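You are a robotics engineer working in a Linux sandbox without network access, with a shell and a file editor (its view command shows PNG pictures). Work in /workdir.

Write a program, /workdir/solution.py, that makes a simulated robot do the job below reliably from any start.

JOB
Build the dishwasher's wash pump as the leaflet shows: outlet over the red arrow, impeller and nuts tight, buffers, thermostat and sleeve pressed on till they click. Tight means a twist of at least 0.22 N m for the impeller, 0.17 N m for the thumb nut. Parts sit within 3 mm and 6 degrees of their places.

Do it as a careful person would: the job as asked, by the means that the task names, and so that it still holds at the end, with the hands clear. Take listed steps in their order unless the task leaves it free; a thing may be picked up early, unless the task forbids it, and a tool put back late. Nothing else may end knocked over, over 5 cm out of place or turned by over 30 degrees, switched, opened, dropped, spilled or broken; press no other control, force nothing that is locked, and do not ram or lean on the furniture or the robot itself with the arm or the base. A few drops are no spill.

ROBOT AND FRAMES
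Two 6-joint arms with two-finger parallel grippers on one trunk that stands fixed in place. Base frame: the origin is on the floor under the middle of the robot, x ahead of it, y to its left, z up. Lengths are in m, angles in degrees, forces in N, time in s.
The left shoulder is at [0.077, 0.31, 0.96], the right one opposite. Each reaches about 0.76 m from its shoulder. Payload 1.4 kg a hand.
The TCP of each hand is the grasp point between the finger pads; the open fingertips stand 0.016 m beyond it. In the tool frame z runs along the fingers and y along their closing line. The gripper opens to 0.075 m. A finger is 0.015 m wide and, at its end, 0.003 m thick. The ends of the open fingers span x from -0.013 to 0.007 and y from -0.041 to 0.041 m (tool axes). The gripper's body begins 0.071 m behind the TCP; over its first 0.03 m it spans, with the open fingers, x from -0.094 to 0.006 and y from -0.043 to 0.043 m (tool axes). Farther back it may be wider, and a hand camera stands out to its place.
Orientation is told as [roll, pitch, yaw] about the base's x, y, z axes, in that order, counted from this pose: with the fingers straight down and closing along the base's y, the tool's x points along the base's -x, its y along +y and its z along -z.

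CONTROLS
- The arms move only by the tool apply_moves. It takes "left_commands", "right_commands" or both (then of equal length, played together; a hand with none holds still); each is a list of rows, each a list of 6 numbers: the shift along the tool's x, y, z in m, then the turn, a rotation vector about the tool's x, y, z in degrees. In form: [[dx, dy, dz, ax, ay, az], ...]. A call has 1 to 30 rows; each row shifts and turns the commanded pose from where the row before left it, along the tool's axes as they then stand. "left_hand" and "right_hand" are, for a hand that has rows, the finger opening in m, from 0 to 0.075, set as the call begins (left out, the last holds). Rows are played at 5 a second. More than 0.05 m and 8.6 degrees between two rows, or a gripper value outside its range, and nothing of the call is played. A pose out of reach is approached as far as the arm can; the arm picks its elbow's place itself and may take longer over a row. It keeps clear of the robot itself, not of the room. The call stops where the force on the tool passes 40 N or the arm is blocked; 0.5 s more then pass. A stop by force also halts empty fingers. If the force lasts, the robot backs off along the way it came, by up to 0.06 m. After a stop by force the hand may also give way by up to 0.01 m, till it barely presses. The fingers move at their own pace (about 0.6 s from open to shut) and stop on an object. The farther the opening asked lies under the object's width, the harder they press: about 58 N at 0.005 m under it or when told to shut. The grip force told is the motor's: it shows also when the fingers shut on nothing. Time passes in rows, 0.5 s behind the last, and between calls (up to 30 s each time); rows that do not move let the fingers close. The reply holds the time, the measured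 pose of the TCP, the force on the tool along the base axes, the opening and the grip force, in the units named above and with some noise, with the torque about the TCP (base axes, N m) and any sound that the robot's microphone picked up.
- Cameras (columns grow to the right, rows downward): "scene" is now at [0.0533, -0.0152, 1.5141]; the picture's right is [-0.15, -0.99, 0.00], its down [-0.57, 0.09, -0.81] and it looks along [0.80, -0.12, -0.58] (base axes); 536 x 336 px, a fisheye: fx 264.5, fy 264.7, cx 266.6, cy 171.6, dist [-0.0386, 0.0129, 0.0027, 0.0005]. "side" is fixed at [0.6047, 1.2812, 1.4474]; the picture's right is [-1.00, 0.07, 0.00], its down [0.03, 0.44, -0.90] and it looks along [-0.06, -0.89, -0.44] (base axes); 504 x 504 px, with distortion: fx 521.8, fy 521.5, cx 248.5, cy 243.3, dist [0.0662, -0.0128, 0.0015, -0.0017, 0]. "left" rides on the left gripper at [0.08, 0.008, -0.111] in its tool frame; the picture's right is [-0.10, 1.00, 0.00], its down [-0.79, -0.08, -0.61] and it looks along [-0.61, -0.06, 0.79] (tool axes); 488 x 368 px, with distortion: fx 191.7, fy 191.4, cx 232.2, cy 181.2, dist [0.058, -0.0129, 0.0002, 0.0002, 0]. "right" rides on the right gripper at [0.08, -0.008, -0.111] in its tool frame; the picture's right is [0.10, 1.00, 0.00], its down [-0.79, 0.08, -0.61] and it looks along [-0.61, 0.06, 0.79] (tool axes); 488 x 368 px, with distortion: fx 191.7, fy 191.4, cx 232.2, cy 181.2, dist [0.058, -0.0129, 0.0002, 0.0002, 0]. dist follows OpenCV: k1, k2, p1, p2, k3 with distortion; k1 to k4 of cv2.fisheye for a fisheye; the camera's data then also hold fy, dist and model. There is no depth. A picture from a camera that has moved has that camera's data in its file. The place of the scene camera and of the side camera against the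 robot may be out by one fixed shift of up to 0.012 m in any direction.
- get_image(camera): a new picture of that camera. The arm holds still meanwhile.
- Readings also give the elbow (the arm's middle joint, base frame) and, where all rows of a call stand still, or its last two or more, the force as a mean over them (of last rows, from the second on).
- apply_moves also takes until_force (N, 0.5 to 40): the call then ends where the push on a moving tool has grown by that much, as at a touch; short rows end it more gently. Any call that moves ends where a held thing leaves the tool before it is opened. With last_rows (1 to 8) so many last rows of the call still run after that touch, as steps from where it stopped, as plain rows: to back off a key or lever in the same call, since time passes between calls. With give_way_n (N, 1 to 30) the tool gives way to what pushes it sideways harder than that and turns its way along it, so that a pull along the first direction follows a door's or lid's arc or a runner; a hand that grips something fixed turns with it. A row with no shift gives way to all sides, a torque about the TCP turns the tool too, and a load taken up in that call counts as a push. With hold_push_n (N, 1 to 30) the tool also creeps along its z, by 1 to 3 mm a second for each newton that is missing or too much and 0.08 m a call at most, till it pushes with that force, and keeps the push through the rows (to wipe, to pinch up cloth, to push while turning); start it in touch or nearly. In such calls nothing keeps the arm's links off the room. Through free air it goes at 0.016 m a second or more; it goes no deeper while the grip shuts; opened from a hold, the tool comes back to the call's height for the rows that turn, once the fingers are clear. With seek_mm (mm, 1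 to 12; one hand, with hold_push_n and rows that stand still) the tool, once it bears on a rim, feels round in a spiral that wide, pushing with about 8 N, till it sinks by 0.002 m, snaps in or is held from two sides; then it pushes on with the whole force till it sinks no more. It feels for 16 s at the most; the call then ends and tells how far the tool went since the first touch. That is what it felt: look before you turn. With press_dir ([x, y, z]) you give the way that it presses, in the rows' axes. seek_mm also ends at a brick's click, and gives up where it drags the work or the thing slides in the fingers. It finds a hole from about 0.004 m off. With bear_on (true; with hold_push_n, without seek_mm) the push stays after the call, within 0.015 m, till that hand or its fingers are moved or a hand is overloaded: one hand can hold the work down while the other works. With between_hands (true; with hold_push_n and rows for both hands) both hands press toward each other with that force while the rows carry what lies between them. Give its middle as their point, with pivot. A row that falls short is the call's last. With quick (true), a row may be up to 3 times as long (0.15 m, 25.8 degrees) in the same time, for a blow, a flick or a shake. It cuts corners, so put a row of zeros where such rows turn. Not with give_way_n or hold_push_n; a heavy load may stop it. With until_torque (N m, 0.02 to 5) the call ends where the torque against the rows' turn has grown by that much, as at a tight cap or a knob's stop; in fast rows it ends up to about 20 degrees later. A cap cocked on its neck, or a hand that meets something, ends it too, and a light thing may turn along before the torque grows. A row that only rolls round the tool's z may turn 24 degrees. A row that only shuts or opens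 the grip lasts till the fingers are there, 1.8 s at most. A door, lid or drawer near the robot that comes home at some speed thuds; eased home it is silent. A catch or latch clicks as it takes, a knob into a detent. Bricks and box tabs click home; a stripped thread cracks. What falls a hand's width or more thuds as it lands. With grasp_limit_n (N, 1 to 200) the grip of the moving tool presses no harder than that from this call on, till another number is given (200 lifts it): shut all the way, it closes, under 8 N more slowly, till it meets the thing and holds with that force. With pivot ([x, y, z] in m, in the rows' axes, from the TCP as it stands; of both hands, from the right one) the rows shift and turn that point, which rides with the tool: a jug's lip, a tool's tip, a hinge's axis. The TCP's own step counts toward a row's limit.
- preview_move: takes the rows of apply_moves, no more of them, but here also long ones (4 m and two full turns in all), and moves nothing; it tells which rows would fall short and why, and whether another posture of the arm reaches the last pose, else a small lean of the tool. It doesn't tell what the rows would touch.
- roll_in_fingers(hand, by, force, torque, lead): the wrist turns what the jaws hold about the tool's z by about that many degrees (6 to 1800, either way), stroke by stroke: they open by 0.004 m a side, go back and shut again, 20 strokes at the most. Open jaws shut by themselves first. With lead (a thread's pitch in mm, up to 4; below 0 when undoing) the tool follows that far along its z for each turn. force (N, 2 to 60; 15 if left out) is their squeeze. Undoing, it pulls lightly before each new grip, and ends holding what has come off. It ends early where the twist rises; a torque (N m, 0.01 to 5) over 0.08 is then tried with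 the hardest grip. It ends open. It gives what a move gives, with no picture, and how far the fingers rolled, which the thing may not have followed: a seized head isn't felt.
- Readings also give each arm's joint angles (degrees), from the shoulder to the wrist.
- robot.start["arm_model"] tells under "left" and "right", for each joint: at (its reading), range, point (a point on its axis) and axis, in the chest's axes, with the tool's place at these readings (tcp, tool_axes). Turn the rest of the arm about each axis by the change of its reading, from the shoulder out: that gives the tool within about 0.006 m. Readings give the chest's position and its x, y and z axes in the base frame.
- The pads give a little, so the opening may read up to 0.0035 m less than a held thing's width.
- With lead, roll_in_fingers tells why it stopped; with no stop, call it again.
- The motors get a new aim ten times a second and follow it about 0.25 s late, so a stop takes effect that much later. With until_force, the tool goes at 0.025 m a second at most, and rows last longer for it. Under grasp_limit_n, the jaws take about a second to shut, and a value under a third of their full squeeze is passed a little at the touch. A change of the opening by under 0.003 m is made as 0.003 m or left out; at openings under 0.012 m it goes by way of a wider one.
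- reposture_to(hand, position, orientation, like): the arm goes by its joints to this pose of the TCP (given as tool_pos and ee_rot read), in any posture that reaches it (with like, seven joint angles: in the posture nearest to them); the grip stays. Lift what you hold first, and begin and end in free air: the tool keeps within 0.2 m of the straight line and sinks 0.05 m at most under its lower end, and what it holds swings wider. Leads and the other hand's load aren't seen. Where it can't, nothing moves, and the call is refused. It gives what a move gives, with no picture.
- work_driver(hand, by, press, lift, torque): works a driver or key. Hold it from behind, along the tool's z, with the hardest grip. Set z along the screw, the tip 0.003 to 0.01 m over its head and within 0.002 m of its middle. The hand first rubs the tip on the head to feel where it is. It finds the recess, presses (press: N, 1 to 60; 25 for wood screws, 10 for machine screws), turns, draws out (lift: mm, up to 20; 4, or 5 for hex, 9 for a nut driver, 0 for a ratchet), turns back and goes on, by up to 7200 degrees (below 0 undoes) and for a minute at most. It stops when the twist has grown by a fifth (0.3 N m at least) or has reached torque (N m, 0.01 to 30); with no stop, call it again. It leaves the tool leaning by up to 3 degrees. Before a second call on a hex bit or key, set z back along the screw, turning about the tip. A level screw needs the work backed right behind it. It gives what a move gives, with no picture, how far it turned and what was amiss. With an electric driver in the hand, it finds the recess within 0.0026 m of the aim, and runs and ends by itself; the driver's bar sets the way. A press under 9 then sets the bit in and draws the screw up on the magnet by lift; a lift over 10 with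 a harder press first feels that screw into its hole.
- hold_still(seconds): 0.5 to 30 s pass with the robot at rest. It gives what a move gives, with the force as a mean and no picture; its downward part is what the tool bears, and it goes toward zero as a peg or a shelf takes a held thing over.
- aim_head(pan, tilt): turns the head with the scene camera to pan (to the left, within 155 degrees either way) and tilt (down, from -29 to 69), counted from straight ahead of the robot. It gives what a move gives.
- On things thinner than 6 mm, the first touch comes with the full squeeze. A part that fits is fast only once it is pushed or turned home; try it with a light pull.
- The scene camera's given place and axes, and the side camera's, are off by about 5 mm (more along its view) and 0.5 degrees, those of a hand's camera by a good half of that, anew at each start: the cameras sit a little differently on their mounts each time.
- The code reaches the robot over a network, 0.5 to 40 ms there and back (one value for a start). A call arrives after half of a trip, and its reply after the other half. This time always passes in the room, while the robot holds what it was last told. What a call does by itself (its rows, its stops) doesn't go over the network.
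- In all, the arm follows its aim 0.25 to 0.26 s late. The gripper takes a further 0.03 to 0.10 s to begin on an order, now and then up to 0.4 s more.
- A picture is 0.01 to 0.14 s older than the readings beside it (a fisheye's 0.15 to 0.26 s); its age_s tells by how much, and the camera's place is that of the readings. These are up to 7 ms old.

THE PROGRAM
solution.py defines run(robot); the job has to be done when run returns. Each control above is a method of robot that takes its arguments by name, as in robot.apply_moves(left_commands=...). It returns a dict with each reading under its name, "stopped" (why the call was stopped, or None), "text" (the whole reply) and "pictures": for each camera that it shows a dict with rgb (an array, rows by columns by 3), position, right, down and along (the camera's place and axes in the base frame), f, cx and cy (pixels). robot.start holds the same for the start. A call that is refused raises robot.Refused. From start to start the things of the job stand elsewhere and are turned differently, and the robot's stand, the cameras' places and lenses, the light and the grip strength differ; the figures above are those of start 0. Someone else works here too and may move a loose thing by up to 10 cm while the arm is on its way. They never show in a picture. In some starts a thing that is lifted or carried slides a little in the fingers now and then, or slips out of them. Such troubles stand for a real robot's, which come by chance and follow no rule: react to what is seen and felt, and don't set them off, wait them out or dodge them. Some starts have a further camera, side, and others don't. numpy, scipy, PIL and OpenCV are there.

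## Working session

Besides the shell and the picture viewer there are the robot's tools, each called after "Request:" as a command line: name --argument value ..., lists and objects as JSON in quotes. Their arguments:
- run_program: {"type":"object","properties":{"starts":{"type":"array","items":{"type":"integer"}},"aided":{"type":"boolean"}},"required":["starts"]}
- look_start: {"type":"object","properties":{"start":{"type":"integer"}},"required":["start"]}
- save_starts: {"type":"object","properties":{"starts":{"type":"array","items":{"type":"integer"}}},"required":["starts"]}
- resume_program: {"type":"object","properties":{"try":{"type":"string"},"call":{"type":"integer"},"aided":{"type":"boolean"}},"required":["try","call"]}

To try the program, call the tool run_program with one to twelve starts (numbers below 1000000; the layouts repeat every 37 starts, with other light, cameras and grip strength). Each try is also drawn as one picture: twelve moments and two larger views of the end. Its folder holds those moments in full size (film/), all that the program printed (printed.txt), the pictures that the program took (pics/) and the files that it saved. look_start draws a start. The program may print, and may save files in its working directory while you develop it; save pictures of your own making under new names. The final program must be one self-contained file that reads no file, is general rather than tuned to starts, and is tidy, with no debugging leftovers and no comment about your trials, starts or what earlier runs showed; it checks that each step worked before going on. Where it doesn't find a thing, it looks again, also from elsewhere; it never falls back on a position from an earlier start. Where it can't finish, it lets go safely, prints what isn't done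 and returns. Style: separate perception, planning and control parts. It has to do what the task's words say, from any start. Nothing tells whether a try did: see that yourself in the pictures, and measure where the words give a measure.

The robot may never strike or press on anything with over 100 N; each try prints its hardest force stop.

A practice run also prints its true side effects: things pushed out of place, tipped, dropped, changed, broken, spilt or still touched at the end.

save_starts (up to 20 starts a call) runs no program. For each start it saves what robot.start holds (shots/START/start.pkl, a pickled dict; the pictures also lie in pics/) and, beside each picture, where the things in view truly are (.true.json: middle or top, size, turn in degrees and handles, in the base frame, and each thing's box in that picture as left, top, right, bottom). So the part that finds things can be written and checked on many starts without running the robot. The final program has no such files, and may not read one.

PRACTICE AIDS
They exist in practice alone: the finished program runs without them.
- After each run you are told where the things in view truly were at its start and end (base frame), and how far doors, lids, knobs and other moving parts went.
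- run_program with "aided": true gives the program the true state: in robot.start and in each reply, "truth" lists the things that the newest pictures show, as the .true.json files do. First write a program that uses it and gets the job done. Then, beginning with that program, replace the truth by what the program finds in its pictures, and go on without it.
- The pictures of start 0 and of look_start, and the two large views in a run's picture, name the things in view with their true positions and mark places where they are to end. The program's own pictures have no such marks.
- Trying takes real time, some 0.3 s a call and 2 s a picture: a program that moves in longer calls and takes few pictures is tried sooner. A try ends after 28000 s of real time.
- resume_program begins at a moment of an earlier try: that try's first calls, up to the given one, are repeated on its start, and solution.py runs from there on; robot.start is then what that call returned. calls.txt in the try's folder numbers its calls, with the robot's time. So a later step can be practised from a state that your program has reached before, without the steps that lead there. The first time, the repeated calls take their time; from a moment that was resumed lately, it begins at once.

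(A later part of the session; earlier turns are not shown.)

```bash
cd /workdir && cat src/c_world.py src/d_vision.py
```

```text
# =============================================================================================
# Perception: one Kalman filter holds the arms' errors and the poses of all things
# =============================================================================================

def spread(across, up, tilt, turn):
    """Standard deviations of a pose, from mm and degrees."""
    return np.array([across, across, up, tilt * DEG, tilt * DEG, turn * DEG])


SLIDE = np.array([.7, .05, .7, .1 * DEG, 2 * DEG, .1 * DEG])  # of a thing between the fingers


class Node:
    """A frame whose pose within its parent is estimated; a thing, if it has a shape."""

    def __init__(self, world, name, parent, local, deviation, shape=None):
        self.name, self.parent, self.local, self.shape = name, parent, local, shape
        self.slots = world.reserve(deviation)
        self.misses = 0  # pictures in a row that should have shown the thing and did not
        self.votes = 0.  # evidence for each of the turns in which the thing looks nearly alike

    def locate(self, state, known):
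        """The pose in the room, and how its twist depends on the state."""
        if self not in known:
            above, slope = (self.parent.locate(state, known) if self.parent
                            else (pose(), np.zeros((6, len(state)))))
            here, slope = above @ self.corrected(state), slope.copy()
            slope[:, self.slots] += twist_at(-here[:3, 3]) @ np.kron(np.eye(2), above[:3, :3])
            known[self] = here, slope
        return known[self]

    def corrected(self, state):
        error = state[self.slots]
        return pose(self.local[:3, 3] + error[:3], rotation(error[3:]) @ self.local[:3, :3])


class Hand:
    """The true tool frame: the joint readings plus offsets, sag, backlash and a wandering rest."""

    SLACK = np.array([.12, .08, .08, .15, .15, .15]) * DEG

    def __init__(self, world, side, trunk):
        self.side, self.parent = side, None
        self.mounting = Node(world, 'shoulder', trunk, pose(shoulder(side)), spread(2, 2, .4, .1))
        self.offset = world.reserve(np.array([1, 1, 1.2, 2.5, 2.5, 2.5]) * DEG)
        self.sag = world.reserve(np.array([.001, .05, .06, .3, .3, .1]) * DEG,
                                 np.array([0, .07, .07, .4, .4, .2]) * DEG)
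        self.backlash = world.reserve(np.array([.08, .04, .04, .08, .08, .08]) * DEG,
                                      np.array([-.15, -.02, 0, -.05, -.1, -.1]) * DEG)
        self.slack = world.reserve(self.SLACK)
        self.q, self.sense, self.load = np.zeros(6), np.zeros(6), np.zeros(6)
        self.opening = self.width = FULL_OPENING  # now, and when it last took hold
        self.fingers = Node(world, 'fingers', self, pose(), np.zeros(6), finger_outline(side))

    def bend(self, state, q):
        """True joint angles less the readings."""
        return (state[self.offset] + state[self.sag] * (gravity_torques(self.side, q) + self.load)
                + state[self.backlash] * self.sense + state[self.slack])

    def base(self, state, known):
        above, slope = self.mounting.locate(state, known)
        return above @ pose(-shoulder(self.side)), slope

    def locate(self, state, known):
        if self not in known:
            base, slope = self.base(state, known)
            tool, places, axes = chain(self.side, self.q + self.bend(state, self.q))
            axes, slope = axes @ base[:3, :3].T, slope.copy()
            joints = np.vstack([np.cross(transform(base, places), axes).T, axes.T])
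            torques = gravity_torques(self.side, self.q) + self.load
            for slots, factor in ((self.offset, 1), (self.sag, torques),
                                  (self.backlash, self.sense), (self.slack, 1)):
                slope[:, slots] += joints * factor
            known[self] = base @ tool, slope
        return known[self]


class World:
    """What is known about the robot and the things, with its uncertainty."""

    def __init__(self, start):
        self.state, self.covariance, self.known = np.zeros(0), np.zeros((0, 0)), {}
        self.trunk = Node(self, 'trunk', None, pose(Z * 960), spread(1, 4, .7, 1.5))
        self.floor = Node(self, 'floor', self.trunk, pose(-Z * 960), spread(0, 0, 0, 0))
        self.hands = {side: Hand(self, side, self.floor) for side in SIGN}
        self.cameras = {'scene': Node(self, 'scene', self.floor, pose(), spread(8, 8, .7, .7))}
        for side, hand in self.hands.items():
            mount = inverse(reported_tool(start, side)) @ reported_camera(start['pictures'][side])
            self.cameras[side] = Node(self, side, hand, mount, spread(2.4, 2.6, .25, .25))
        self.bench = Node(self, 'bench', None, pose(), np.zeros(6))
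        self.things = []
        self.trays, self.motor = [self.add(name) for name in TRAYS], self.add('motor')
        self.parts = [self.add(name) for name in PARTS]

    def reserve(self, deviation, mean=0.):
        first, count = len(self.state), len(deviation)
        self.state = np.r_[self.state, np.zeros(count) + mean]
        self.covariance = np.pad(self.covariance, (0, count))
        self.covariance[first:, first:] = np.diag(np.square(deviation))
        self.known = {}
        return slice(first, first + count)

    def pose(self, node):
        return node.locate(self.state, self.known)[0]

    def place(self, node):
        return self.pose(node)[:3, 3]

    def relative(self, node, base):
        return inverse(self.pose(base)) @ self.pose(node)

    def doubt(self, node, base):
        """Standard deviation (mm) of a node's place relative to another, in the worst direction."""
        slope = node.locate(self.state, self.known)[1] - base.locate(self.state, self.known)[1]
        slope = twist_at(self.place(node))[:3] @ slope
        return np.sqrt(np.linalg.eigvalsh(slope @ self.covariance @ slope.T)[-1])

    def family(self, node):
        """A node with all that rides on it."""
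        return [node] + [member for thing in self.things if thing.parent is node
                         for member in self.family(thing)]

    def found(self):
        return [thing for thing in self.things if thing.parent is not None]

    def lay(self, thing, there, deviation):
        """Takes a thing to lie on the bench at this pose in the room."""
        self.put(thing, self.bench, inverse(self.pose(self.bench)) @ there, deviation)

    def snapshot(self):
        return (self.state.copy(), self.covariance.copy(),
                [(thing, thing.parent, thing.local) for thing in self.things])

    def restore(self, snapshot):
        self.state, self.covariance, self.known = snapshot[0].copy(), snapshot[1].copy(), {}
        for thing, parent, local in snapshot[2]:
            thing.parent, thing.local = parent, local

    def correct(self, state, covariance):
        self.state, self.covariance, self.known = state, (covariance + covariance.T) / 2, {}
        for thing in self.things:
            thing.local = thing.corrected(state)
            state[thing.slots] = 0

    def put(self, node, parent, local, deviation):
        """Forgets what was known of a node's pose and gives it this one."""
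        node.parent, node.local, node.shape, self.known = parent, local, SHAPES.get(node.name), {}
        self.state[node.slots] = 0
        self.covariance[node.slots] = self.covariance[:, node.slots] = 0
        self.loosen(node, deviation)

    def loosen(self, node, deviation, spin=0.):
        """Adds to the doubt about a node's pose; `spin` is a turn about its own axis."""
        twist = np.r_[0, 0, 0, spin * node.local[:3, 2] * bool(node.shape and node.shape.folds)]
        self.covariance[node.slots, node.slots] += np.diag(np.square(deviation)) + np.outer(twist, twist)

    def attach(self, node, parent):
        """From now on the node rides with another parent."""
        here, slope = node.locate(self.state, self.known)
        above, parent_slope = parent.locate(self.state, self.known)
        change = np.eye(len(self.state))
        change[node.slots] = (np.kron(np.eye(2), above[:3, :3].T) @ twist_at(here[:3, 3])
                              @ (slope - parent_slope))
        node.parent, node.local, node.shape = parent, inverse(above) @ here, SHAPES[node.name]
        self.state[node.slots] = 0
        self.correct(self.state, change @ self.covariance @ change.T)

    def measure(self, rows, misses, deviation):
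        """Kalman update with linear measurements: rows @ change of state = misses."""
        shared = self.covariance @ rows.T
        gain = shared @ np.linalg.inv(rows @ shared + np.diag(np.square(deviation)))
        self.correct(self.state + gain @ misses, self.covariance - gain @ shared.T)

    def constrain(self, node, base, goal, axes, deviation):
        """Uses contact: in the chosen axes of the base, the node has the goal's pose."""
        above = self.pose(base)
        slope = node.locate(self.state, self.known)[1] - base.locate(self.state, self.known)[1]
        slope = np.kron(np.eye(2), above[:3, :3].T) @ twist_at(self.place(node)) @ slope
        self.measure(slope[axes], difference(goal, self.relative(node, base))[axes], deviation)

    def joints_moved(self, side, q, sense, opening):
        """Takes new joint readings; the farther an arm moves, the less its slack is known."""
        hand = self.hands[side]
        step = np.maximum(abs(q - hand.q) - .15 * DEG, 0)
        kept = np.exp(-step.sum() / .5 - .05 * (step > 0) - .15 * abs(sense - hand.sense))
        hand.q, hand.sense, hand.opening, self.known = q, sense, opening, {}
        self.state[hand.slack] *= kept
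        self.covariance[hand.slack] *= kept[:, None]
        self.covariance[:, hand.slack] *= kept
        self.covariance[hand.slack, hand.slack] += np.diag((1 - kept ** 2) * Hand.SLACK ** 2)

    def arm_frame(self, side):
        return self.hands[side].base(self.state, self.known)[0]

    def joints_for(self, side, tool, near=None):
        """The readings at which a hand truly has this pose, and the margin to the arm's limits."""
        local = inverse(self.arm_frame(side)) @ tool
        q, margin = solve_joints(side, local)
        q = q - self.hands[side].bend(self.state, q if near is None else near)
        return q, min(margin + 3, solve_joints(side, forward(side, q))[1])

    def tool_at(self, side, q):
        return self.arm_frame(side) @ forward(side, q + self.hands[side].bend(self.state, q))

    def add(self, name):
        """A thing that has not been found yet."""
        self.things.append(Node(self, name, None, pose(), np.zeros(6), SHAPES[name]))
        return self.things[-1]

    def tray_margin(self, points):
        """How far points lie inside the outline of the nearest tray."""
        inside = [TRAY_HALF - abs(transform(inverse(self.pose(tray)), points)[..., :2])
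                  for tray in self.trays]
        return np.min(inside, axis=-1).max(axis=0)

    def support_height(self, points):
        return TABLE_HEIGHT + TRAY_FLOOR * (self.tray_margin(points) > 0)


# =============================================================================================
# Perception: fitting the models to pictures
# =============================================================================================

EDGE_SPACING = 2.5  # pixels between sample points
EDGE_CONTRAST = 9.  # colour step per pixel at which an edge counts half
DIRECTIONS = 8
SEEN = .42  # least quality of a fit that is believed
GONE = .27  # merit under which a thing that should show is taken to be elsewhere
Samples = namedtuple('Samples', 'thing points tangents plainness')


def tone(rgb):
    """Brightness, redness and blueness, as logarithms."""
    return np.log(rgb + 12) @ np.float32([[1 / 3, 1, 0], [1 / 3, -1, -1], [1 / 3, 0, 1]])


class View:
    """A picture with its lens, prepared for edge search."""

    def __init__(self, picture, camera):
        self.camera, self.rgb = camera, picture['rgb'].astype(np.float32)
        self.focal = np.array([picture['f'], picture.get('fy', picture['f'])])
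        self.centre = np.array([picture['cx'], picture['cy']])
        self.fisheye = picture.get('model') == 'fisheye'
        self.lens = picture.get('dist', np.zeros(5))
        self.size = np.array(self.rgb.shape[1::-1])
        self.tones, self.responses = tone(self.rgb), {}
        brightness = cv2.GaussianBlur(self.rgb.mean(axis=2), (0, 0), 1.5)
        self.contrast = EDGE_CONTRAST * (.35 + brightness / 170) / self.softness()

    def softness(self, extra=1.5):
        """Width of the picture's edges in pixels, from how little a further blur flattens them."""
        grey = self.rgb.mean(axis=2)
        sharp, soft = (np.hypot(cv2.Sobel(image, -1, 1, 0), cv2.Sobel(image, -1, 0, 1))
                       for image in (grey, cv2.GaussianBlur(grey, (0, 0), extra)))
        crests = (soft > np.percentile(soft, 93)) & (sharp >= cv2.blur(sharp, (3, 3)) * 1.04)
        ratio = np.clip(np.median(soft[crests] / sharp[crests]), .4, .85)
        return extra * ratio / np.sqrt(1 - ratio ** 2)

    def project(self, points):
        """Pixels of points given in the camera's frame."""
        x, y, z = np.moveaxis(points, -1, 0)
        k = self.lens
        if self.fisheye:
            r = np.hypot(x, y) + 1e-9
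            angle = np.arctan2(r, z)
            scale = angle * np.polyval([k[3], k[2], k[1], k[0], 1], angle ** 2) / r
            return np.stack([x * scale, y * scale], -1) * self.focal + self.centre
        a, b = x / np.maximum(z, 1), y / np.maximum(z, 1)
        r2 = np.minimum(a * a + b * b, 4)
        scale = np.polyval([k[4], k[1], k[0], 1], r2) + 2 * k[2] * b + 2 * k[3] * a
        plane = np.stack([a * scale + k[3] * r2, b * scale + k[2] * r2], -1)
        return plane * self.focal + self.centre

    def contains(self, pixels, border=4):
        return np.all((pixels > border) & (pixels < self.size - 1 - border), axis=-1)

    def read(self, image, pixels, blend=cv2.INTER_LINEAR):
        return cv2.remap(image, pixels.astype(np.float32), None, blend,
                         borderMode=cv2.BORDER_REPLICATE)

    def likeness(self, patch):
        """How well each pixel agrees with a patch's colour, from 0 to 1."""
        if patch not in self.responses:
            wanted = tone(np.float32(patch.colour))
            grain = 1 / np.mean(patch.colour)
            leeway = np.float32([patch.gloss, .045 + grain, .065 + grain]) + np.float32([0, .2, .22]) * abs(wanted)
            miss = np.sum(np.square((self.tones - wanted) / leeway), axis=-1)
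            self.responses[patch] = 1 / (1 + np.square(miss / 6))
        return self.responses[patch]

    def response(self, blur):
        """How much each pixel looks like an edge, for each direction of its normal."""
        if blur not in self.responses and blur:
            kernel = np.ones((int(blur) * 2 - 1,) * 2, np.uint8)
            self.responses[blur] = np.array([
                cv2.GaussianBlur(cv2.dilate(layer, kernel), (0, 0), blur * .6)
                for layer in self.response(0)])
        elif blur not in self.responses:
            du, dv = (cv2.Sobel(self.rgb, cv2.CV_32F, a, 1 - a) / 8 for a in (1, 0))
            angles = np.arange(DIRECTIONS) * np.pi / DIRECTIONS
            steps = np.array([norm(du * np.float32(np.cos(a)) + dv * np.float32(np.sin(a)))
                              for a in angles])
            steps = np.maximum(steps - np.roll(steps, DIRECTIONS // 2, axis=0), 0)
            around = cv2.GaussianBlur(steps.max(axis=0), (0, 0), 2.5)
            self.responses[0] = steps / (steps + (self.contrast + around) * .6)
        return self.responses[blur]

    def edge_score(self, pixels, normals, blur):
        """Summed edge response for each of several placings of the same sample points."""
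        layer = np.round(bearing(normals.T).T / np.pi * DIRECTIONS).astype(int) % DIRECTIONS
        pixels = np.clip(pixels, 0, self.size - 1) + layer[..., None] * (0, self.size[1])
        return self.read(self.response(blur).reshape(-1, self.size[0]), pixels).sum(axis=1)

    def nearest_edges(self, pixels, normals, width):
        """Distance along each normal to the likeliest edge, and how far to trust it."""
        reach = int(2 * width + 1) + .5
        steps = np.arange(-reach, reach + .1, .5)
        across = pixels[:, None] + steps[:, None] * normals[:, None]
        along = (normals[:, ::-1] * (1, -1))[:, None]
        profile = sum(self.read(self.rgb, across + s * along, cv2.INTER_CUBIC) for s in (-1, 0, 1))
        slope = norm(profile[:, 2:] - profile[:, :-2]) / 3
        before, here, after, steps = slope[:, :-2], slope[:, 1:-1], slope[:, 2:], steps[2:-2]
        contrast = self.read(self.contrast, pixels[None])[0]
        merit = ((here >= before) & (here > after)) * here / (here + 2 * contrast[:, None])
        merit = merit * np.exp(-.5 * (steps / width) ** 2)
        best = np.arange(len(pixels)), merit.argmax(axis=1)
        a, b, c = before[best], here[best], after[best]
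        offsets = steps[best[1]] + .5 * np.clip(.5 * (a - c) / (a - 2 * b + c - 1e-9), -1, 1)
        strength = (merit[best] > 0) * b ** 2 / (b ** 2 + contrast ** 2)
        return offsets, strength / (1 + (offsets / (.8 * width)) ** 2) ** 2


class Fitter:
    """Moves the world's estimate till the models' edges lie on those of one picture."""

    def __init__(self, world, view):
        self.world, self.view = world, view
        self.random = np.random.default_rng(0)

    def hidden(self, points, eye, ignore=None):
        """Which of the points (in the room) are behind a thing or a gripper?"""
        world = self.world
        result = np.zeros(len(points), bool)
        centre = points.mean(axis=0)
        sight, extent = centre - eye, norm(points - centre).max()
        for thing in world.found():
            if thing is not ignore:
                local = inverse(world.pose(thing))
                middle = transform(world.pose(thing), thing.shape.middle) - eye
                miss = norm(middle - sight * np.clip(middle @ sight / (sight @ sight), 0, 1))
                if miss < extent + np.hypot(thing.shape.radius, thing.shape.height / 2):
                    result |= thing.shape.hides(transform(local, points), transform(local, eye))
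        for hand in world.hands.values():
            tool = inverse(world.pose(hand))
            own = self.view.camera.parent is hand
            for hull, shift in gripper_pieces(hand.opening, with_camera=not own):
                local = shift @ tool
                result |= hull.hides(transform(local, points), transform(local, eye), .8)
        return result

    def sample(self, things):
        """The edge points of these things that should be in the picture."""
        world, view = self.world, self.view
        eye, found = world.place(view.camera), []
        for thing in things:
            here = world.pose(thing)
            own_eye = transform(inverse(here), eye)
            points, tangents = thing.shape.edges(own_eye, EDGE_SPACING / view.focal[0])
            seen = transform(world.relative(thing, view.camera), points)
            keep = view.contains(view.project(seen)) & (seen[:, 2] > .45 * norm(seen))
            if keep.any() and thing.name != 'fingers':
                keep[keep] = ~self.hidden(transform(here, points[keep]), eye)
            if keep.sum() >= 8:
                points, tangents, plainness = points[keep], tangents[keep], np.ones(keep.sum())
                if thing.name in DULL:
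                    plainness[~thing.shape.on_outline(points, tangents, own_eye)] = DULL[thing.name]
                found.append(Samples(thing, points, tangents, plainness))
        return found

    def linearise(self, samples, state):
        """Pixels and normals of the samples, and their change with each thing's own twist."""
        known, result = {}, []
        camera, camera_slope = self.view.camera.locate(state, known)
        for thing, points, tangents, _ in samples:
            here, slope = thing.locate(state, known)
            points = transform(here, points)
            centre = points.mean(axis=0)
            seen = transform(inverse(camera), points)
            pixels, *shifted = self.view.project(seen + np.r_[[0 * X], camera[:3, :3] * .1][:, None])
            flow = np.stack(shifted, -1) * 10 - pixels[..., None] * 10
            along = np.einsum('nij,nj->ni', flow, tangents @ here[:3, :3].T)
            normals = along[:, ::-1] * (-1, 1) / (norm(along)[:, None] + 1e-9)
            flow = np.concatenate([flow, np.cross((points - centre)[:, None], flow)], axis=2)
            result.append((pixels, normals, flow, twist_at(centre) @ (slope - camera_slope),
                           self.model_error(points - centre, centre - camera[:3, 3])))
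        return result

    def model_error(self, offsets, sight):
        """Covariance of the twist by which even a perfect fit of a thing may be off."""
        pixel = norm(sight) / self.view.focal[0]
        size, direction = np.sqrt(np.mean(norm(offsets) ** 2)), sight / norm(sight)
        depth = (.08 + .08 * pixel) / size * norm(sight)
        error = np.diag(np.repeat([(.05 + .1 * pixel) ** 2, ((.1 + .15 * pixel) / size) ** 2], 3))
        error[:3, :3] += np.outer(direction, direction) * depth ** 2
        return error

    def search(self, samples):
        """The likeliest state within the uncertainty, found without gradients."""
        world, view = self.world, self.view
        pixels, normals, flows, slopes, _ = zip(*self.linearise(samples, world.state))
        slope = np.vstack(slopes)
        shared = world.covariance @ slope.T
        values, vectors = np.linalg.eigh(slope @ shared)
        values, vectors = values[values > 1e-12], vectors[:, values > 1e-12]
        root = vectors * np.sqrt(values)
        flow = np.concatenate([f @ root[6 * k:6 * k + 6] for k, f in enumerate(flows)])
        every = max(1, len(flow) // 250)
        pixels, normals = np.concatenate(pixels)[::every], np.concatenate(normals)[::every]
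        flow = flow[::every].reshape(2 * len(pixels), -1)
        _, sizes, modes = np.linalg.svd(flow, full_matrices=False)
        sizes = sizes / np.sqrt(len(pixels))
        if sizes[0] < .6:
            return world.state
        modes, sizes = modes[sizes > .3][:8], sizes[sizes > .3][:8]
        flow = (flow @ modes.T).T.astype(np.float32)

        def best_of(tries, blur, count):
            moved = pixels + (tries.astype(np.float32) @ flow).reshape(len(tries), -1, 2)
            score = view.edge_score(moved, normals, blur) * every - .5 * norm(tries) ** 2
            return tries[np.argsort(-score)[:count]]

        blur = next((b for b in (1, 2, 3) if np.prod(np.maximum(2.5 * sizes / b, 1)) < 3000), 5)
        count = int(np.clip(np.prod(np.maximum(3 * sizes / blur, 1)), 60, 5000))
        tries = self.random.normal(size=(count, len(sizes))) * np.minimum(sizes / blur, 1.25)
        tries = best_of(np.r_[tries, 0 * tries[:1]], blur, 16)
        for blur, step in [(b, b) for b in (5, 3, 3, 2, 2, 1, 1) if b <= blur] + [(0, .6), (0, .35)]:
            noise = self.random.normal(size=(len(tries), 20, len(sizes)))
            noise[:, 0] = 0
            near = tries[:, None] + noise * np.minimum(.7 * step / sizes, .7)
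            tries = best_of(near.reshape(-1, len(sizes)), blur, 12)
        return world.state + shared @ (vectors / np.sqrt(values)) @ (tries[0] @ modes)

    def fit(self, things):
        """Updates the world; returns the quality (0 to 1) of each thing that is in view."""
        world = self.world
        samples = self.sample(things)
        if not samples:
            return {}
        prior, state = world.state, self.search(samples)
        if state is not prior:
            world.state, world.known = state, {}
            samples = self.sample(things) or samples
            world.state, world.known = prior, {}
        for width in (1.6, 1.3, 1.1, 1., 1.):
            size = 6 * len(samples)
            information, pull, slopes, quality = np.zeros((size, size)), np.zeros(size), [], {}
            for k, (pixels, normals, flow, slope, error) in enumerate(self.linearise(samples, state)):
                offsets, weights = self.view.nearest_edges(pixels, normals, width)
                quality[samples[k].thing] = mean = np.average(weights, weights=samples[k].plainness)
                weights *= np.clip((mean - SEEN) / .12 + .7, 0, 1) / .4 ** 2
                rows = np.einsum('ni,nij->nj', normals, flow)
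                block, own = rows.T @ (rows * weights[:, None]), slice(6 * k, 6 * k + 6)
                damping = np.linalg.inv(np.eye(6) + block @ error)
                information[own, own] = damping @ block
                pull[own] = damping @ rows.T @ (weights * offsets)
                slopes.append(slope)
            slope = np.vstack(slopes)
            shared = world.covariance @ slope.T
            gain = shared @ np.linalg.inv(np.eye(size) + information @ slope @ shared)
            state = prior + gain @ (pull + information @ slope @ (state - prior))
        world.correct(state, world.covariance - gain @ information @ shared.T)
        return quality
```

```bash
cd /workdir && cat src/e_find.py src/g_control.py
```

```text
def find_bench(world, view, cell=6.):
    """Places the bench, and the trays on it, by the two green patches that the head sees."""
    xs, ys = np.arange(0, 1000, cell), np.arange(-900, 900, cell)
    grid = np.stack(np.meshgrid(xs, ys, TABLE_HEIGHT + TRAY_FLOOR, indexing='ij'), -1)[:, :, 0]
    pixels = view.project(transform(inverse(world.pose(view.camera)), grid))
    red, green, blue = np.moveaxis(view.read(view.rgb, pixels), -1, 0)
    greenness = (green - np.maximum(red, blue)) / (green + 10)
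    greenness = np.clip((greenness - .02) / .07, 0, 1) * view.contains(pixels)
    patch = np.stack(np.meshgrid(np.arange(-45, 46), np.arange(-85, 86), 0, indexing='ij'), -1)
    best, found = .2, None
    for turn in np.arange(-20, 21, 2) * DEG:
        points = patch[:, :, 0] @ rotation(Z * turn) * cell
        trays = sum(np.all(abs(points - middle)[..., :2] < TRAY_HALF, axis=-1)
                    for middle in TRAYS.values())
        score = cv2.filter2D(greenness.astype(np.float32), -1, (trays * 2. - 1) / trays.sum(),
                             borderType=cv2.BORDER_CONSTANT)
        i, j = np.unravel_index(score.argmax(), score.shape)
        if score[i, j] > best:
            best, found = score[i, j], pose((xs[i], ys[j], TABLE_HEIGHT), rotation(Z * turn))
    if found is not None:
        world.put(world.bench, None, found, spread(12, 0, 0, 1.5))
        for tray in world.trays:
            world.put(tray, world.bench, pose(TRAYS[tray.name]), spread(4, .05, .02, .5))
        Fitter(world, view).fit(world.trays)
    return found is not None


def resting_ways(name):
    """Groups of poses in which a part may rest over a spot; those of a group differ by a turn."""
    shape = SHAPES[name]
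    if name == 'thermostat':
        lying = pose(Z * shape.radius, rotation(Y * 90 * DEG)) @ pose(-Z * PAINT[name][0].height)
        return [[turned(Z * a * DEG) @ lying for a in range(0, 360, 20)], [pose(Z)]]
    if name == 'gasket':
        return [[pose(Z * GASKET_RAILS)], [pose()]]
    return [[turned(Z * a * DEG) for a in range(0, 360 // shape.folds if shape.folds else 1, 12)]]


class Finder(Fitter):
    """Finds things in one picture, and judges whether they are where they are believed to be."""

    RANGE = 480.

    def pixels_of(self, points):
        return self.view.project(transform(inverse(self.world.pose(self.view.camera)), points))

    def colour_match(self, thing):
        """How well the picture has the thing's colours where they should show."""
        world, view, matches = self.world, self.view, []
        for patch in PAINT.get(thing.name, ()):
            points = transform(world.pose(thing), ring(patch.radius, patch.height))
            pixels = self.pixels_of(points)
            shown = view.contains(pixels) & ~self.hidden(points, world.place(view.camera), thing)
            if shown.sum() > 2:
                matches.append(view.read(view.likeness(patch), pixels[shown][None]).mean())
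        return np.mean(matches) if matches else 1.

    def share_in_view(self, thing):
        world = self.world
        cloud = thing.shape.cloud[::len(thing.shape.cloud) // 60 + 1]
        points, eye = transform(world.pose(thing), cloud), world.place(self.view.camera)
        seen = transform(inverse(world.pose(self.view.camera)), points)
        return np.mean(self.view.contains(self.view.project(seen)) & (seen[:, 2] > .45 * norm(seen))
                       & (norm(seen) < self.RANGE) & ~self.hidden(points, eye, thing))

    def merit(self, thing):
        """Fits a thing with all that rides on it; how believable the result is, from 0 to 1."""
        quality = self.fit(self.world.family(thing)).get(thing, 0)
        return quality * (.4 + .6 * self.colour_match(thing))

    def best_fit(self, thing, guesses, deviation):
        """Tries poses in the room for a thing; the best merit with its pose. Changes nothing."""
        world, before, results = self.world, self.world.snapshot(), [(0, None)]
        for guess in guesses:
            world.lay(thing, guess, deviation)
            merit = self.merit(thing) * min(1, self.share_in_view(thing) + .35)
            results.append((merit, world.pose(thing)))
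            world.restore(before)
        return max(results, key=lambda result: result[0])

    def free_spots(self, cell=2.5):
        """Places on the bench and the trays that are in the picture and near enough."""
        world = self.world
        grid = np.stack(np.meshgrid(np.arange(TABLE_FRONT, LEAFLET_FOOT, cell),
                                    np.arange(-TABLE_SIDE, TABLE_SIDE, cell), 0), -1).reshape(-1, 3)
        spots = transform(world.pose(world.bench), grid)
        seen = transform(inverse(world.pose(self.view.camera)), spots)
        spots = spots[(norm(seen) < self.RANGE) & (seen[:, 2] > .45 * norm(seen))]
        spots = spots[self.view.contains(self.pixels_of(spots))]
        for thing in world.found():
            if thing.name in PAINT and thing.parent is world.bench:
                spots = spots[norm((spots - world.place(thing))[:, :2]) > .8 * thing.shape.radius]
        spots[:, 2] = world.support_height(spots)
        return spots

    def likely_spots(self, name, rest, spots, count):
        """The spots where a part's colour and the edge of its rim show best."""
        view, patch = self.view, PAINT[name][0]
        likeness = cv2.dilate(view.likeness(patch), np.ones((2, 2), np.uint8))
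        points = spots[:, None] + transform(rest, ring(patch.radius, patch.height))
        colour = np.zeros(0)
        for batch in np.array_split(points, len(points) // 30000 + 1):
            colour = np.r_[colour, view.read(likeness, self.pixels_of(batch)).mean(axis=1)]
        chosen = np.argsort(-colour)[:20000]
        chosen = chosen[colour[chosen] > .35]
        spots, score = spots[chosen], colour[chosen]
        if len(spots) and tilt_of(rest) < .1:
            tube = min(SHAPES[name].tubes, key=lambda t: abs(t.top - patch.height)
                       + 9 * (not t.inner <= patch.radius <= t.outer))
            rim = self.pixels_of(spots[:, None] + transform(rest, ring(tube.outer, tube.top, 24)))
            along = np.roll(rim, 1, axis=1) - np.roll(rim, -1, axis=1)
            score = score * view.edge_score(rim, along[..., ::-1] * (1, -1), 1) / 24
        best = []
        while len(best) < count and len(spots) and score.max() > .17:
            best.append(spots[score.argmax()])
            apart = norm(spots - best[-1]) > 12
            spots, score = spots[apart], score[apart]
        return best

    def likely_turns(self, thing, poses):
        """Of poses that differ by a turn, the few that agree best with the picture."""
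        world, before, scores = self.world, self.world.snapshot(), []
        for guess in poses if len(poses) > 2 else ():
            world.lay(thing, guess, np.zeros(6))
            lines = self.linearise(self.sample([thing]), world.state)
            scores.append(self.colour_match(thing) * sum(
                self.view.edge_score(pixels[None], normals, 2)[0] / len(pixels)
                for pixels, normals, *_ in lines))
        world.restore(before)
        return [poses[k] for k in np.argsort(scores)[-2 - len(poses) // 8:]] or poses

    def on_rim(self, thing, place):
        """Could a part at this place be lying partly on a tray's rim?"""
        return abs(self.world.tray_margin(place) - 1.5) < thing.shape.radius + 1.5

    def candidates(self, thing, spots):
        for poses in resting_ways(thing.name):
            for spot in self.likely_spots(thing.name, poses[0], spots, 2 + 2 * PARTS.count(thing.name)):
                guesses = self.likely_turns(thing, [pose(spot) @ rest for rest in poses])
                deviation = spread(3, .3, .3, 8 * (len(poses) > 1))
                merit, there = self.best_fit(thing, guesses, deviation)
                if thing.shape.radius < 25 and self.on_rim(thing, spot):
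                    tilted, other = self.best_fit(thing, [raised(g, 3) for g in guesses],
                                                  deviation + spread(1, 3, 15, 0))
                    if tilted > merit + .05:
                        merit, there, deviation = tilted - .05, other, deviation + spread(1, 3, 10, 0)
                if merit > SEEN:
                    yield merit, thing.name, there, deviation

    def find(self, things):
        """Looks for these lost parts; each place goes to the kind that explains it best."""
        world, spots = self.world, self.free_spots()
        kinds = {thing.name: thing for thing in things}
        found = [c for thing in kinds.values() if len(spots) for c in self.candidates(thing, spots)]
        for merit, name, there, deviation in sorted(found, key=lambda c: -c[0]):
            thing = next((t for t in things if t.name == name and t.parent is None), None)
            if thing and not self.overlaps(SHAPES[name], there):
                before = world.snapshot()
                world.lay(thing, there, deviation)
                if self.merit(thing) * min(1, self.share_in_view(thing) + .35) < SEEN:
                    world.restore(before)
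                else:
                    thing.votes = 0.
                    self.check_turn(thing)

    def outlet_score(self, housing):
        """How well the edges of the socket and the outlet show, which tell the lugs apart."""
        for samples in self.sample([housing]):
            pixels, normals, *_ = self.linearise([samples], self.world.state)[0]
            points, along = samples.points, transform(inverse(OUTLET), samples.points)
            telling = (((norm(points[:, :2] - SOCKET) < 8) & (points[:, 2] > 47))
                       | ((norm(along[:, :2]) < 14) & (along[:, 2] > 47)))
            return np.sum(self.view.nearest_edges(pixels, normals, 1.2)[1][telling] - .3) / 20
        return 0.

    def check_turn(self, thing, closely=True):
        """Weighs the turns in which a thing has nearly the same outline, and takes the likeliest."""
        world, local, before = self.world, thing.local, self.world.snapshot()
        if thing.name == 'housing':
            turns, score = [turned(Z * k * 120 * DEG) for k in range(3)], self.outlet_score
        elif thing.name == 'thermostat' and tilt_of(local) > 60 * DEG and closely:
            body = pose(Z * PAINT[thing.name][0].height)
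            turns, score = [pose(), body @ turned(local[2, :3] * np.pi) @ inverse(body)], self.merit
        else:
            return
        scores = []
        for turn in turns:
            thing.local, world.known = local @ turn, {}
            world.loosen(thing, spread(1, 0, 0, 3))
            scores.append(score(thing))
            world.restore(before)
        nearness = min(200 / norm(world.relative(thing, self.view.camera)[:3, 3]), 1.3) ** 2
        votes = .85 * thing.votes + nearness * (np.array(scores) - np.mean(scores))
        if closely or votes.argmax(): note('turns', thing.name, np.array(scores), votes)
        thing.votes, thing.local = np.roll(votes, -votes.argmax()), local @ turns[votes.argmax()]
        world.known = {}

    def find_motor(self):
        """Looks for the motor all over the mat."""
        world = self.world
        guesses = [world.pose(world.bench) @ pose((x, y, 0))
                   for x in range(-150, 91, 30) for y in range(-90, 91, 30)]
        self.RANGE = np.inf
        merit, there = self.best_fit(world.motor, guesses, spread(12, .05, .02, 5))
        note('motor', merit)
        if merit > SEEN:
            world.lay(world.motor, there, spread(5, .05, .02, 2))
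            self.fit(world.family(world.motor))
        return merit > SEEN

    def overlaps(self, shape, there):
        world, middle = self.world, transform(there, shape.middle)
        local = transform(inverse(world.pose(world.motor)), middle)
        return (world.motor.parent is not None and np.all(abs(local[:2]) < BASE_HALF)) or any(
            norm((transform(world.pose(other), other.shape.middle) - middle)[:2])
            < .8 * (min(shape.radius, 46) + min(other.shape.radius, 46))
            for other in world.parts if other.parent is world.bench)

    def refit(self, thing, merit):
        """Lets a thing that may have been nudged or have slipped settle anew, if that fits better."""
        world, before = self.world, self.world.snapshot()
        if thing.parent is world.bench:
            world.loosen(thing, spread(7, .2, .1, 3 if thing.shape.radius > 40 else 12))
        elif isinstance(thing.parent, Hand):
            world.loosen(thing, SLIDE * 4, 5 * DEG)
        else:
            world.loosen(thing, spread(1.5, 3, 4, 1))
        better = self.merit(thing)
        if better > max(merit + .08, SEEN):
            note('refit', thing.name, merit, better, difference(thing.local, dict((t, l) for t, _, l in before[2])[thing]) / np.repeat([1, DEG], 3))
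            return better
        world.restore(before)
        return merit

    def update(self, wanted=()):
        """Fits all things in view and looks for the parts that are not where they were.
        Returns the merit of each thing that shows well enough to be judged."""
        world, camera = self.world, self.view.camera
        hand = camera.parent
        if isinstance(hand, Hand) and hand.opening > FULL_OPENING - .5:
            self.fit([hand.fingers])
        shown = [sample.thing for sample in self.sample(world.found())]
        doubts = {thing: world.doubt(thing, camera) for thing in shown}
        resting = [thing for thing in shown if not isinstance(thing.parent, Hand)]
        surest = min((doubts[thing] for thing in resting), default=0)
        anchors = [thing for thing in resting if doubts[thing] < 1.5 * surest + .7]
        quality = self.fit(anchors)
        for thing in sorted(set(shown) - set(anchors), key=doubts.get):
            quality.update(self.fit([thing]))
        merits = {}
        for thing in quality:
            if self.share_in_view(thing) > (.3 if thing in wanted else .7):
                merits[thing] = quality[thing] * (.4 + .6 * self.colour_match(thing))
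                if thing in wanted or merits[thing] < SEEN and thing.parent is world.bench:
                    merits[thing] = self.refit(thing, merits[thing])
                if thing.parent is world.bench or thing in wanted and not isinstance(thing.parent, Hand):
                    self.check_turn(thing, thing in wanted)
        for thing in world.parts:
            if thing.parent is world.bench and thing in merits:
                thing.misses = thing.misses + 1 if merits[thing] < GONE else 0
                if thing.misses > (thing not in wanted):
                    note('lost', thing.name, merits[thing])
                    thing.parent, thing.misses = None, 0
                    self.find([thing])
        return merits


# =============================================================================================
# Control: joint moves that make up for friction and softness
# =============================================================================================

ROWS_PER_CALL = 30
LONGEST_LEAD = 114.  # of the aim over the tool; with much more the arm counts as blocked
FRICTION = np.array([.3, .8, .7, .5, .4, .4]) * DEG  # how far each joint trails its aim
STIFFNESS = np.array([1.25, 1.25, 1.25, .29, .29, .29]) / DEG  # N m per radian


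class Arm:
    """One arm's readings and aims, as joint angles."""

    def __init__(self, side, reply):
        self.side = side
        self.q = self.aim = reported_joints(reply, side)
        self.trail = {-1: -FRICTION.copy(), 1: FRICTION.copy()}
        self.sense = np.zeros(6)

    def expected_trail(self, sense):
        return np.where(sense > 0, self.trail[1], self.trail[-1])

    def aims_along(self, path):
        """Aims under which the joints follow a path; also which way each joint moved last."""
        aim, last, sense, aims = self.aim, self.q, np.zeros(6), []
        for q in path:
            moving = abs(q - last) > .03 * DEG
            sense = np.where(moving, np.sign(q - last), sense)
            last = np.where(moving, q, last)
            aim = np.where(sense != 0, last + self.expected_trail(sense), aim)
            aims.append(aim)
        return aims, sense

    def learn_trail(self, sense):
        """After a move through free air, how far the joints trail shows their friction."""
        surprise = np.clip(self.aim - self.q - self.expected_trail(sense), -.4 * DEG, .4 * DEG)
        for way, trail in self.trail.items():
            trail += surprise * np.where(sense == way, .7, .15) * (sense != 0)

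    def lead_for(self, q, force, point):
        """How far the aims must lie ahead of q to push with a force at a point of the tool."""
        slope = jacobian(self.side, q, transform(forward(self.side, q), point))
        return slope[:3].T @ force / 1000 / STIFFNESS

    def lead(self):
        """How far the aim lies ahead of the tool."""
        return norm(difference(forward(self.side, self.aim), forward(self.side, self.q))[:3])

    def rows_to(self, aims, quick):
        """Rows of apply_moves that lead through the aims."""
        rows, last = [], forward(self.side, self.aim)
        for aim in aims:
            goal = forward(self.side, aim)
            gap = difference(goal, last)
            count = int(max(norm(gap[:3]) / 49.5, norm(gap[3:]) / (8.55 * DEG)) / (3 if quick else 1)) + 1
            for step in [between(last, goal, (k + 1) / count) for k in range(count)]:
                change = inverse(last) @ step
                rows.append(np.r_[change[:3, 3] / 1000, rotation_vector(change[:3, :3]) / DEG])
                last = step
            self.aim = aim
        return [row.tolist() for row in rows]


class Rig:
    """The robot's controls; every reply is passed on to the world's estimate."""

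    def __init__(self, robot, world):
        self.robot, self.world = robot, world
        self.arms = {side: Arm(side, robot.start) for side in SIGN}
        self.reply, self.clicks = robot.start, 0
        self.take(robot.start)

    def take(self, reply):
        self.reply = reply
        self.clicks += any(sound in str(reply.get('heard')) for sound in ('snap', 'click'))
        for side, arm in self.arms.items():
            q = reported_joints(reply, side)
            arm.sense = np.where(abs(q - arm.q) > .15 * DEG, np.sign(q - arm.q), arm.sense)
            arm.q = q
            self.world.joints_moved(side, q, arm.sense, reply[side + '_grip_width'] * 1000)
        return reply

    def play(self, aims, **options):
        """Plays aims for one arm or both."""
        rows = {side: self.arms[side].rows_to(aims[side], options.get('quick')) for side in aims}
        length = max(map(len, rows.values()))
        for first in range(0, length, ROWS_PER_CALL):
            commands = {side + '_commands': (own + [[0.] * 6] * (length - len(own)))
                        [first:first + ROWS_PER_CALL] for side, own in rows.items()}
            reply = self.take(self.robot.apply_moves(**commands, **options))
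            if reply['stopped'] or any('out of reach' in key for key in reply):
                note('cut', reply['stopped'], [(k, v) for k, v in reply.items() if 'reach' in k])
                for side in aims:
                    self.settle_aim(side)
                if not reply['stopped']:
                    raise Crowded('a move fell short')
                raise (Slipped if 'left the tool' in reply['stopped'] else Trouble)(reply['stopped'])

    def glide(self, paths, free=True, opening=None, **options):
        """Moves along joint paths; `free` says that nothing can be in the way."""
        plans = {side: self.arms[side].aims_along(path) for side, path in paths.items()}
        if opening is not None:
            options.update({side + '_hand': opening / 1000 for side in paths})
        self.play({side: aims for side, (aims, _) in plans.items()}, **options)
        for side, (_, sense) in plans.items() if free else ():
            self.arms[side].learn_trail(sense)

    def settle_aim(self, side):
        """Makes the robot's own aim equal to the one kept here."""
        arm = self.arms[side]
        tool = forward(side, arm.q)
        angles = Rotation.from_matrix(tool[:3, :3] @ FINGERS_DOWN).as_euler('xyz', degrees=True)
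        arm.aim = arm.q
        try:
            self.take(self.robot.reposture_to(hand=side, position=(tool[:3, 3] / 1000).tolist(),
                                              orientation=angles.tolist()))
        except self.robot.Refused:
            pass

    def ease(self, side):
        """Takes the push off a tool that bears on something."""
        arm = self.arms[side]
        for _ in range(3):
            lead = arm.aim - arm.q
            self.play({side: [arm.q + lead / 2, arm.q]})
            if abs(lead).max() < 4 * DEG:
                break

    def grip(self, side, opening, squeeze=None):
        """Sets the fingers' opening and returns the one that they reach."""
        options = {side + '_hand': opening / 1000}
        if squeeze:
            options['grasp_limit_n'] = squeeze
        try:
            self.play({side: [self.arms[side].aim] * 2}, **options)
        except Slipped:
            self.play({side: [self.arms[side].aim] * 2}, **options)
        return self.world.hands[side].opening

    def force(self, side):
        """The push on the tool, as a mean if the last rows stood still."""
        return np.array(self.reply.get(side + '_mean force', self.reply[side + '_ft_force']))

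    def twist(self, side):
        """The torque (N m) that resists the tool's turning clockwise about the vertical."""
        return self.reply[side + '_torque'][2]

    def picture(self, name):
        picture = self.robot.get_image(camera=name)['pictures'][name]
        camera = self.world.cameras[name]
        if name == 'scene':
            camera.local, self.world.known = reported_camera(picture), {}
        return View(picture, camera)

    def head_picture(self, pan, tilt):
        self.take(self.robot.aim_head(pan=pan, tilt=tilt))
        self.take(self.robot.hold_still(seconds=.5))
        return self.picture('scene')
```

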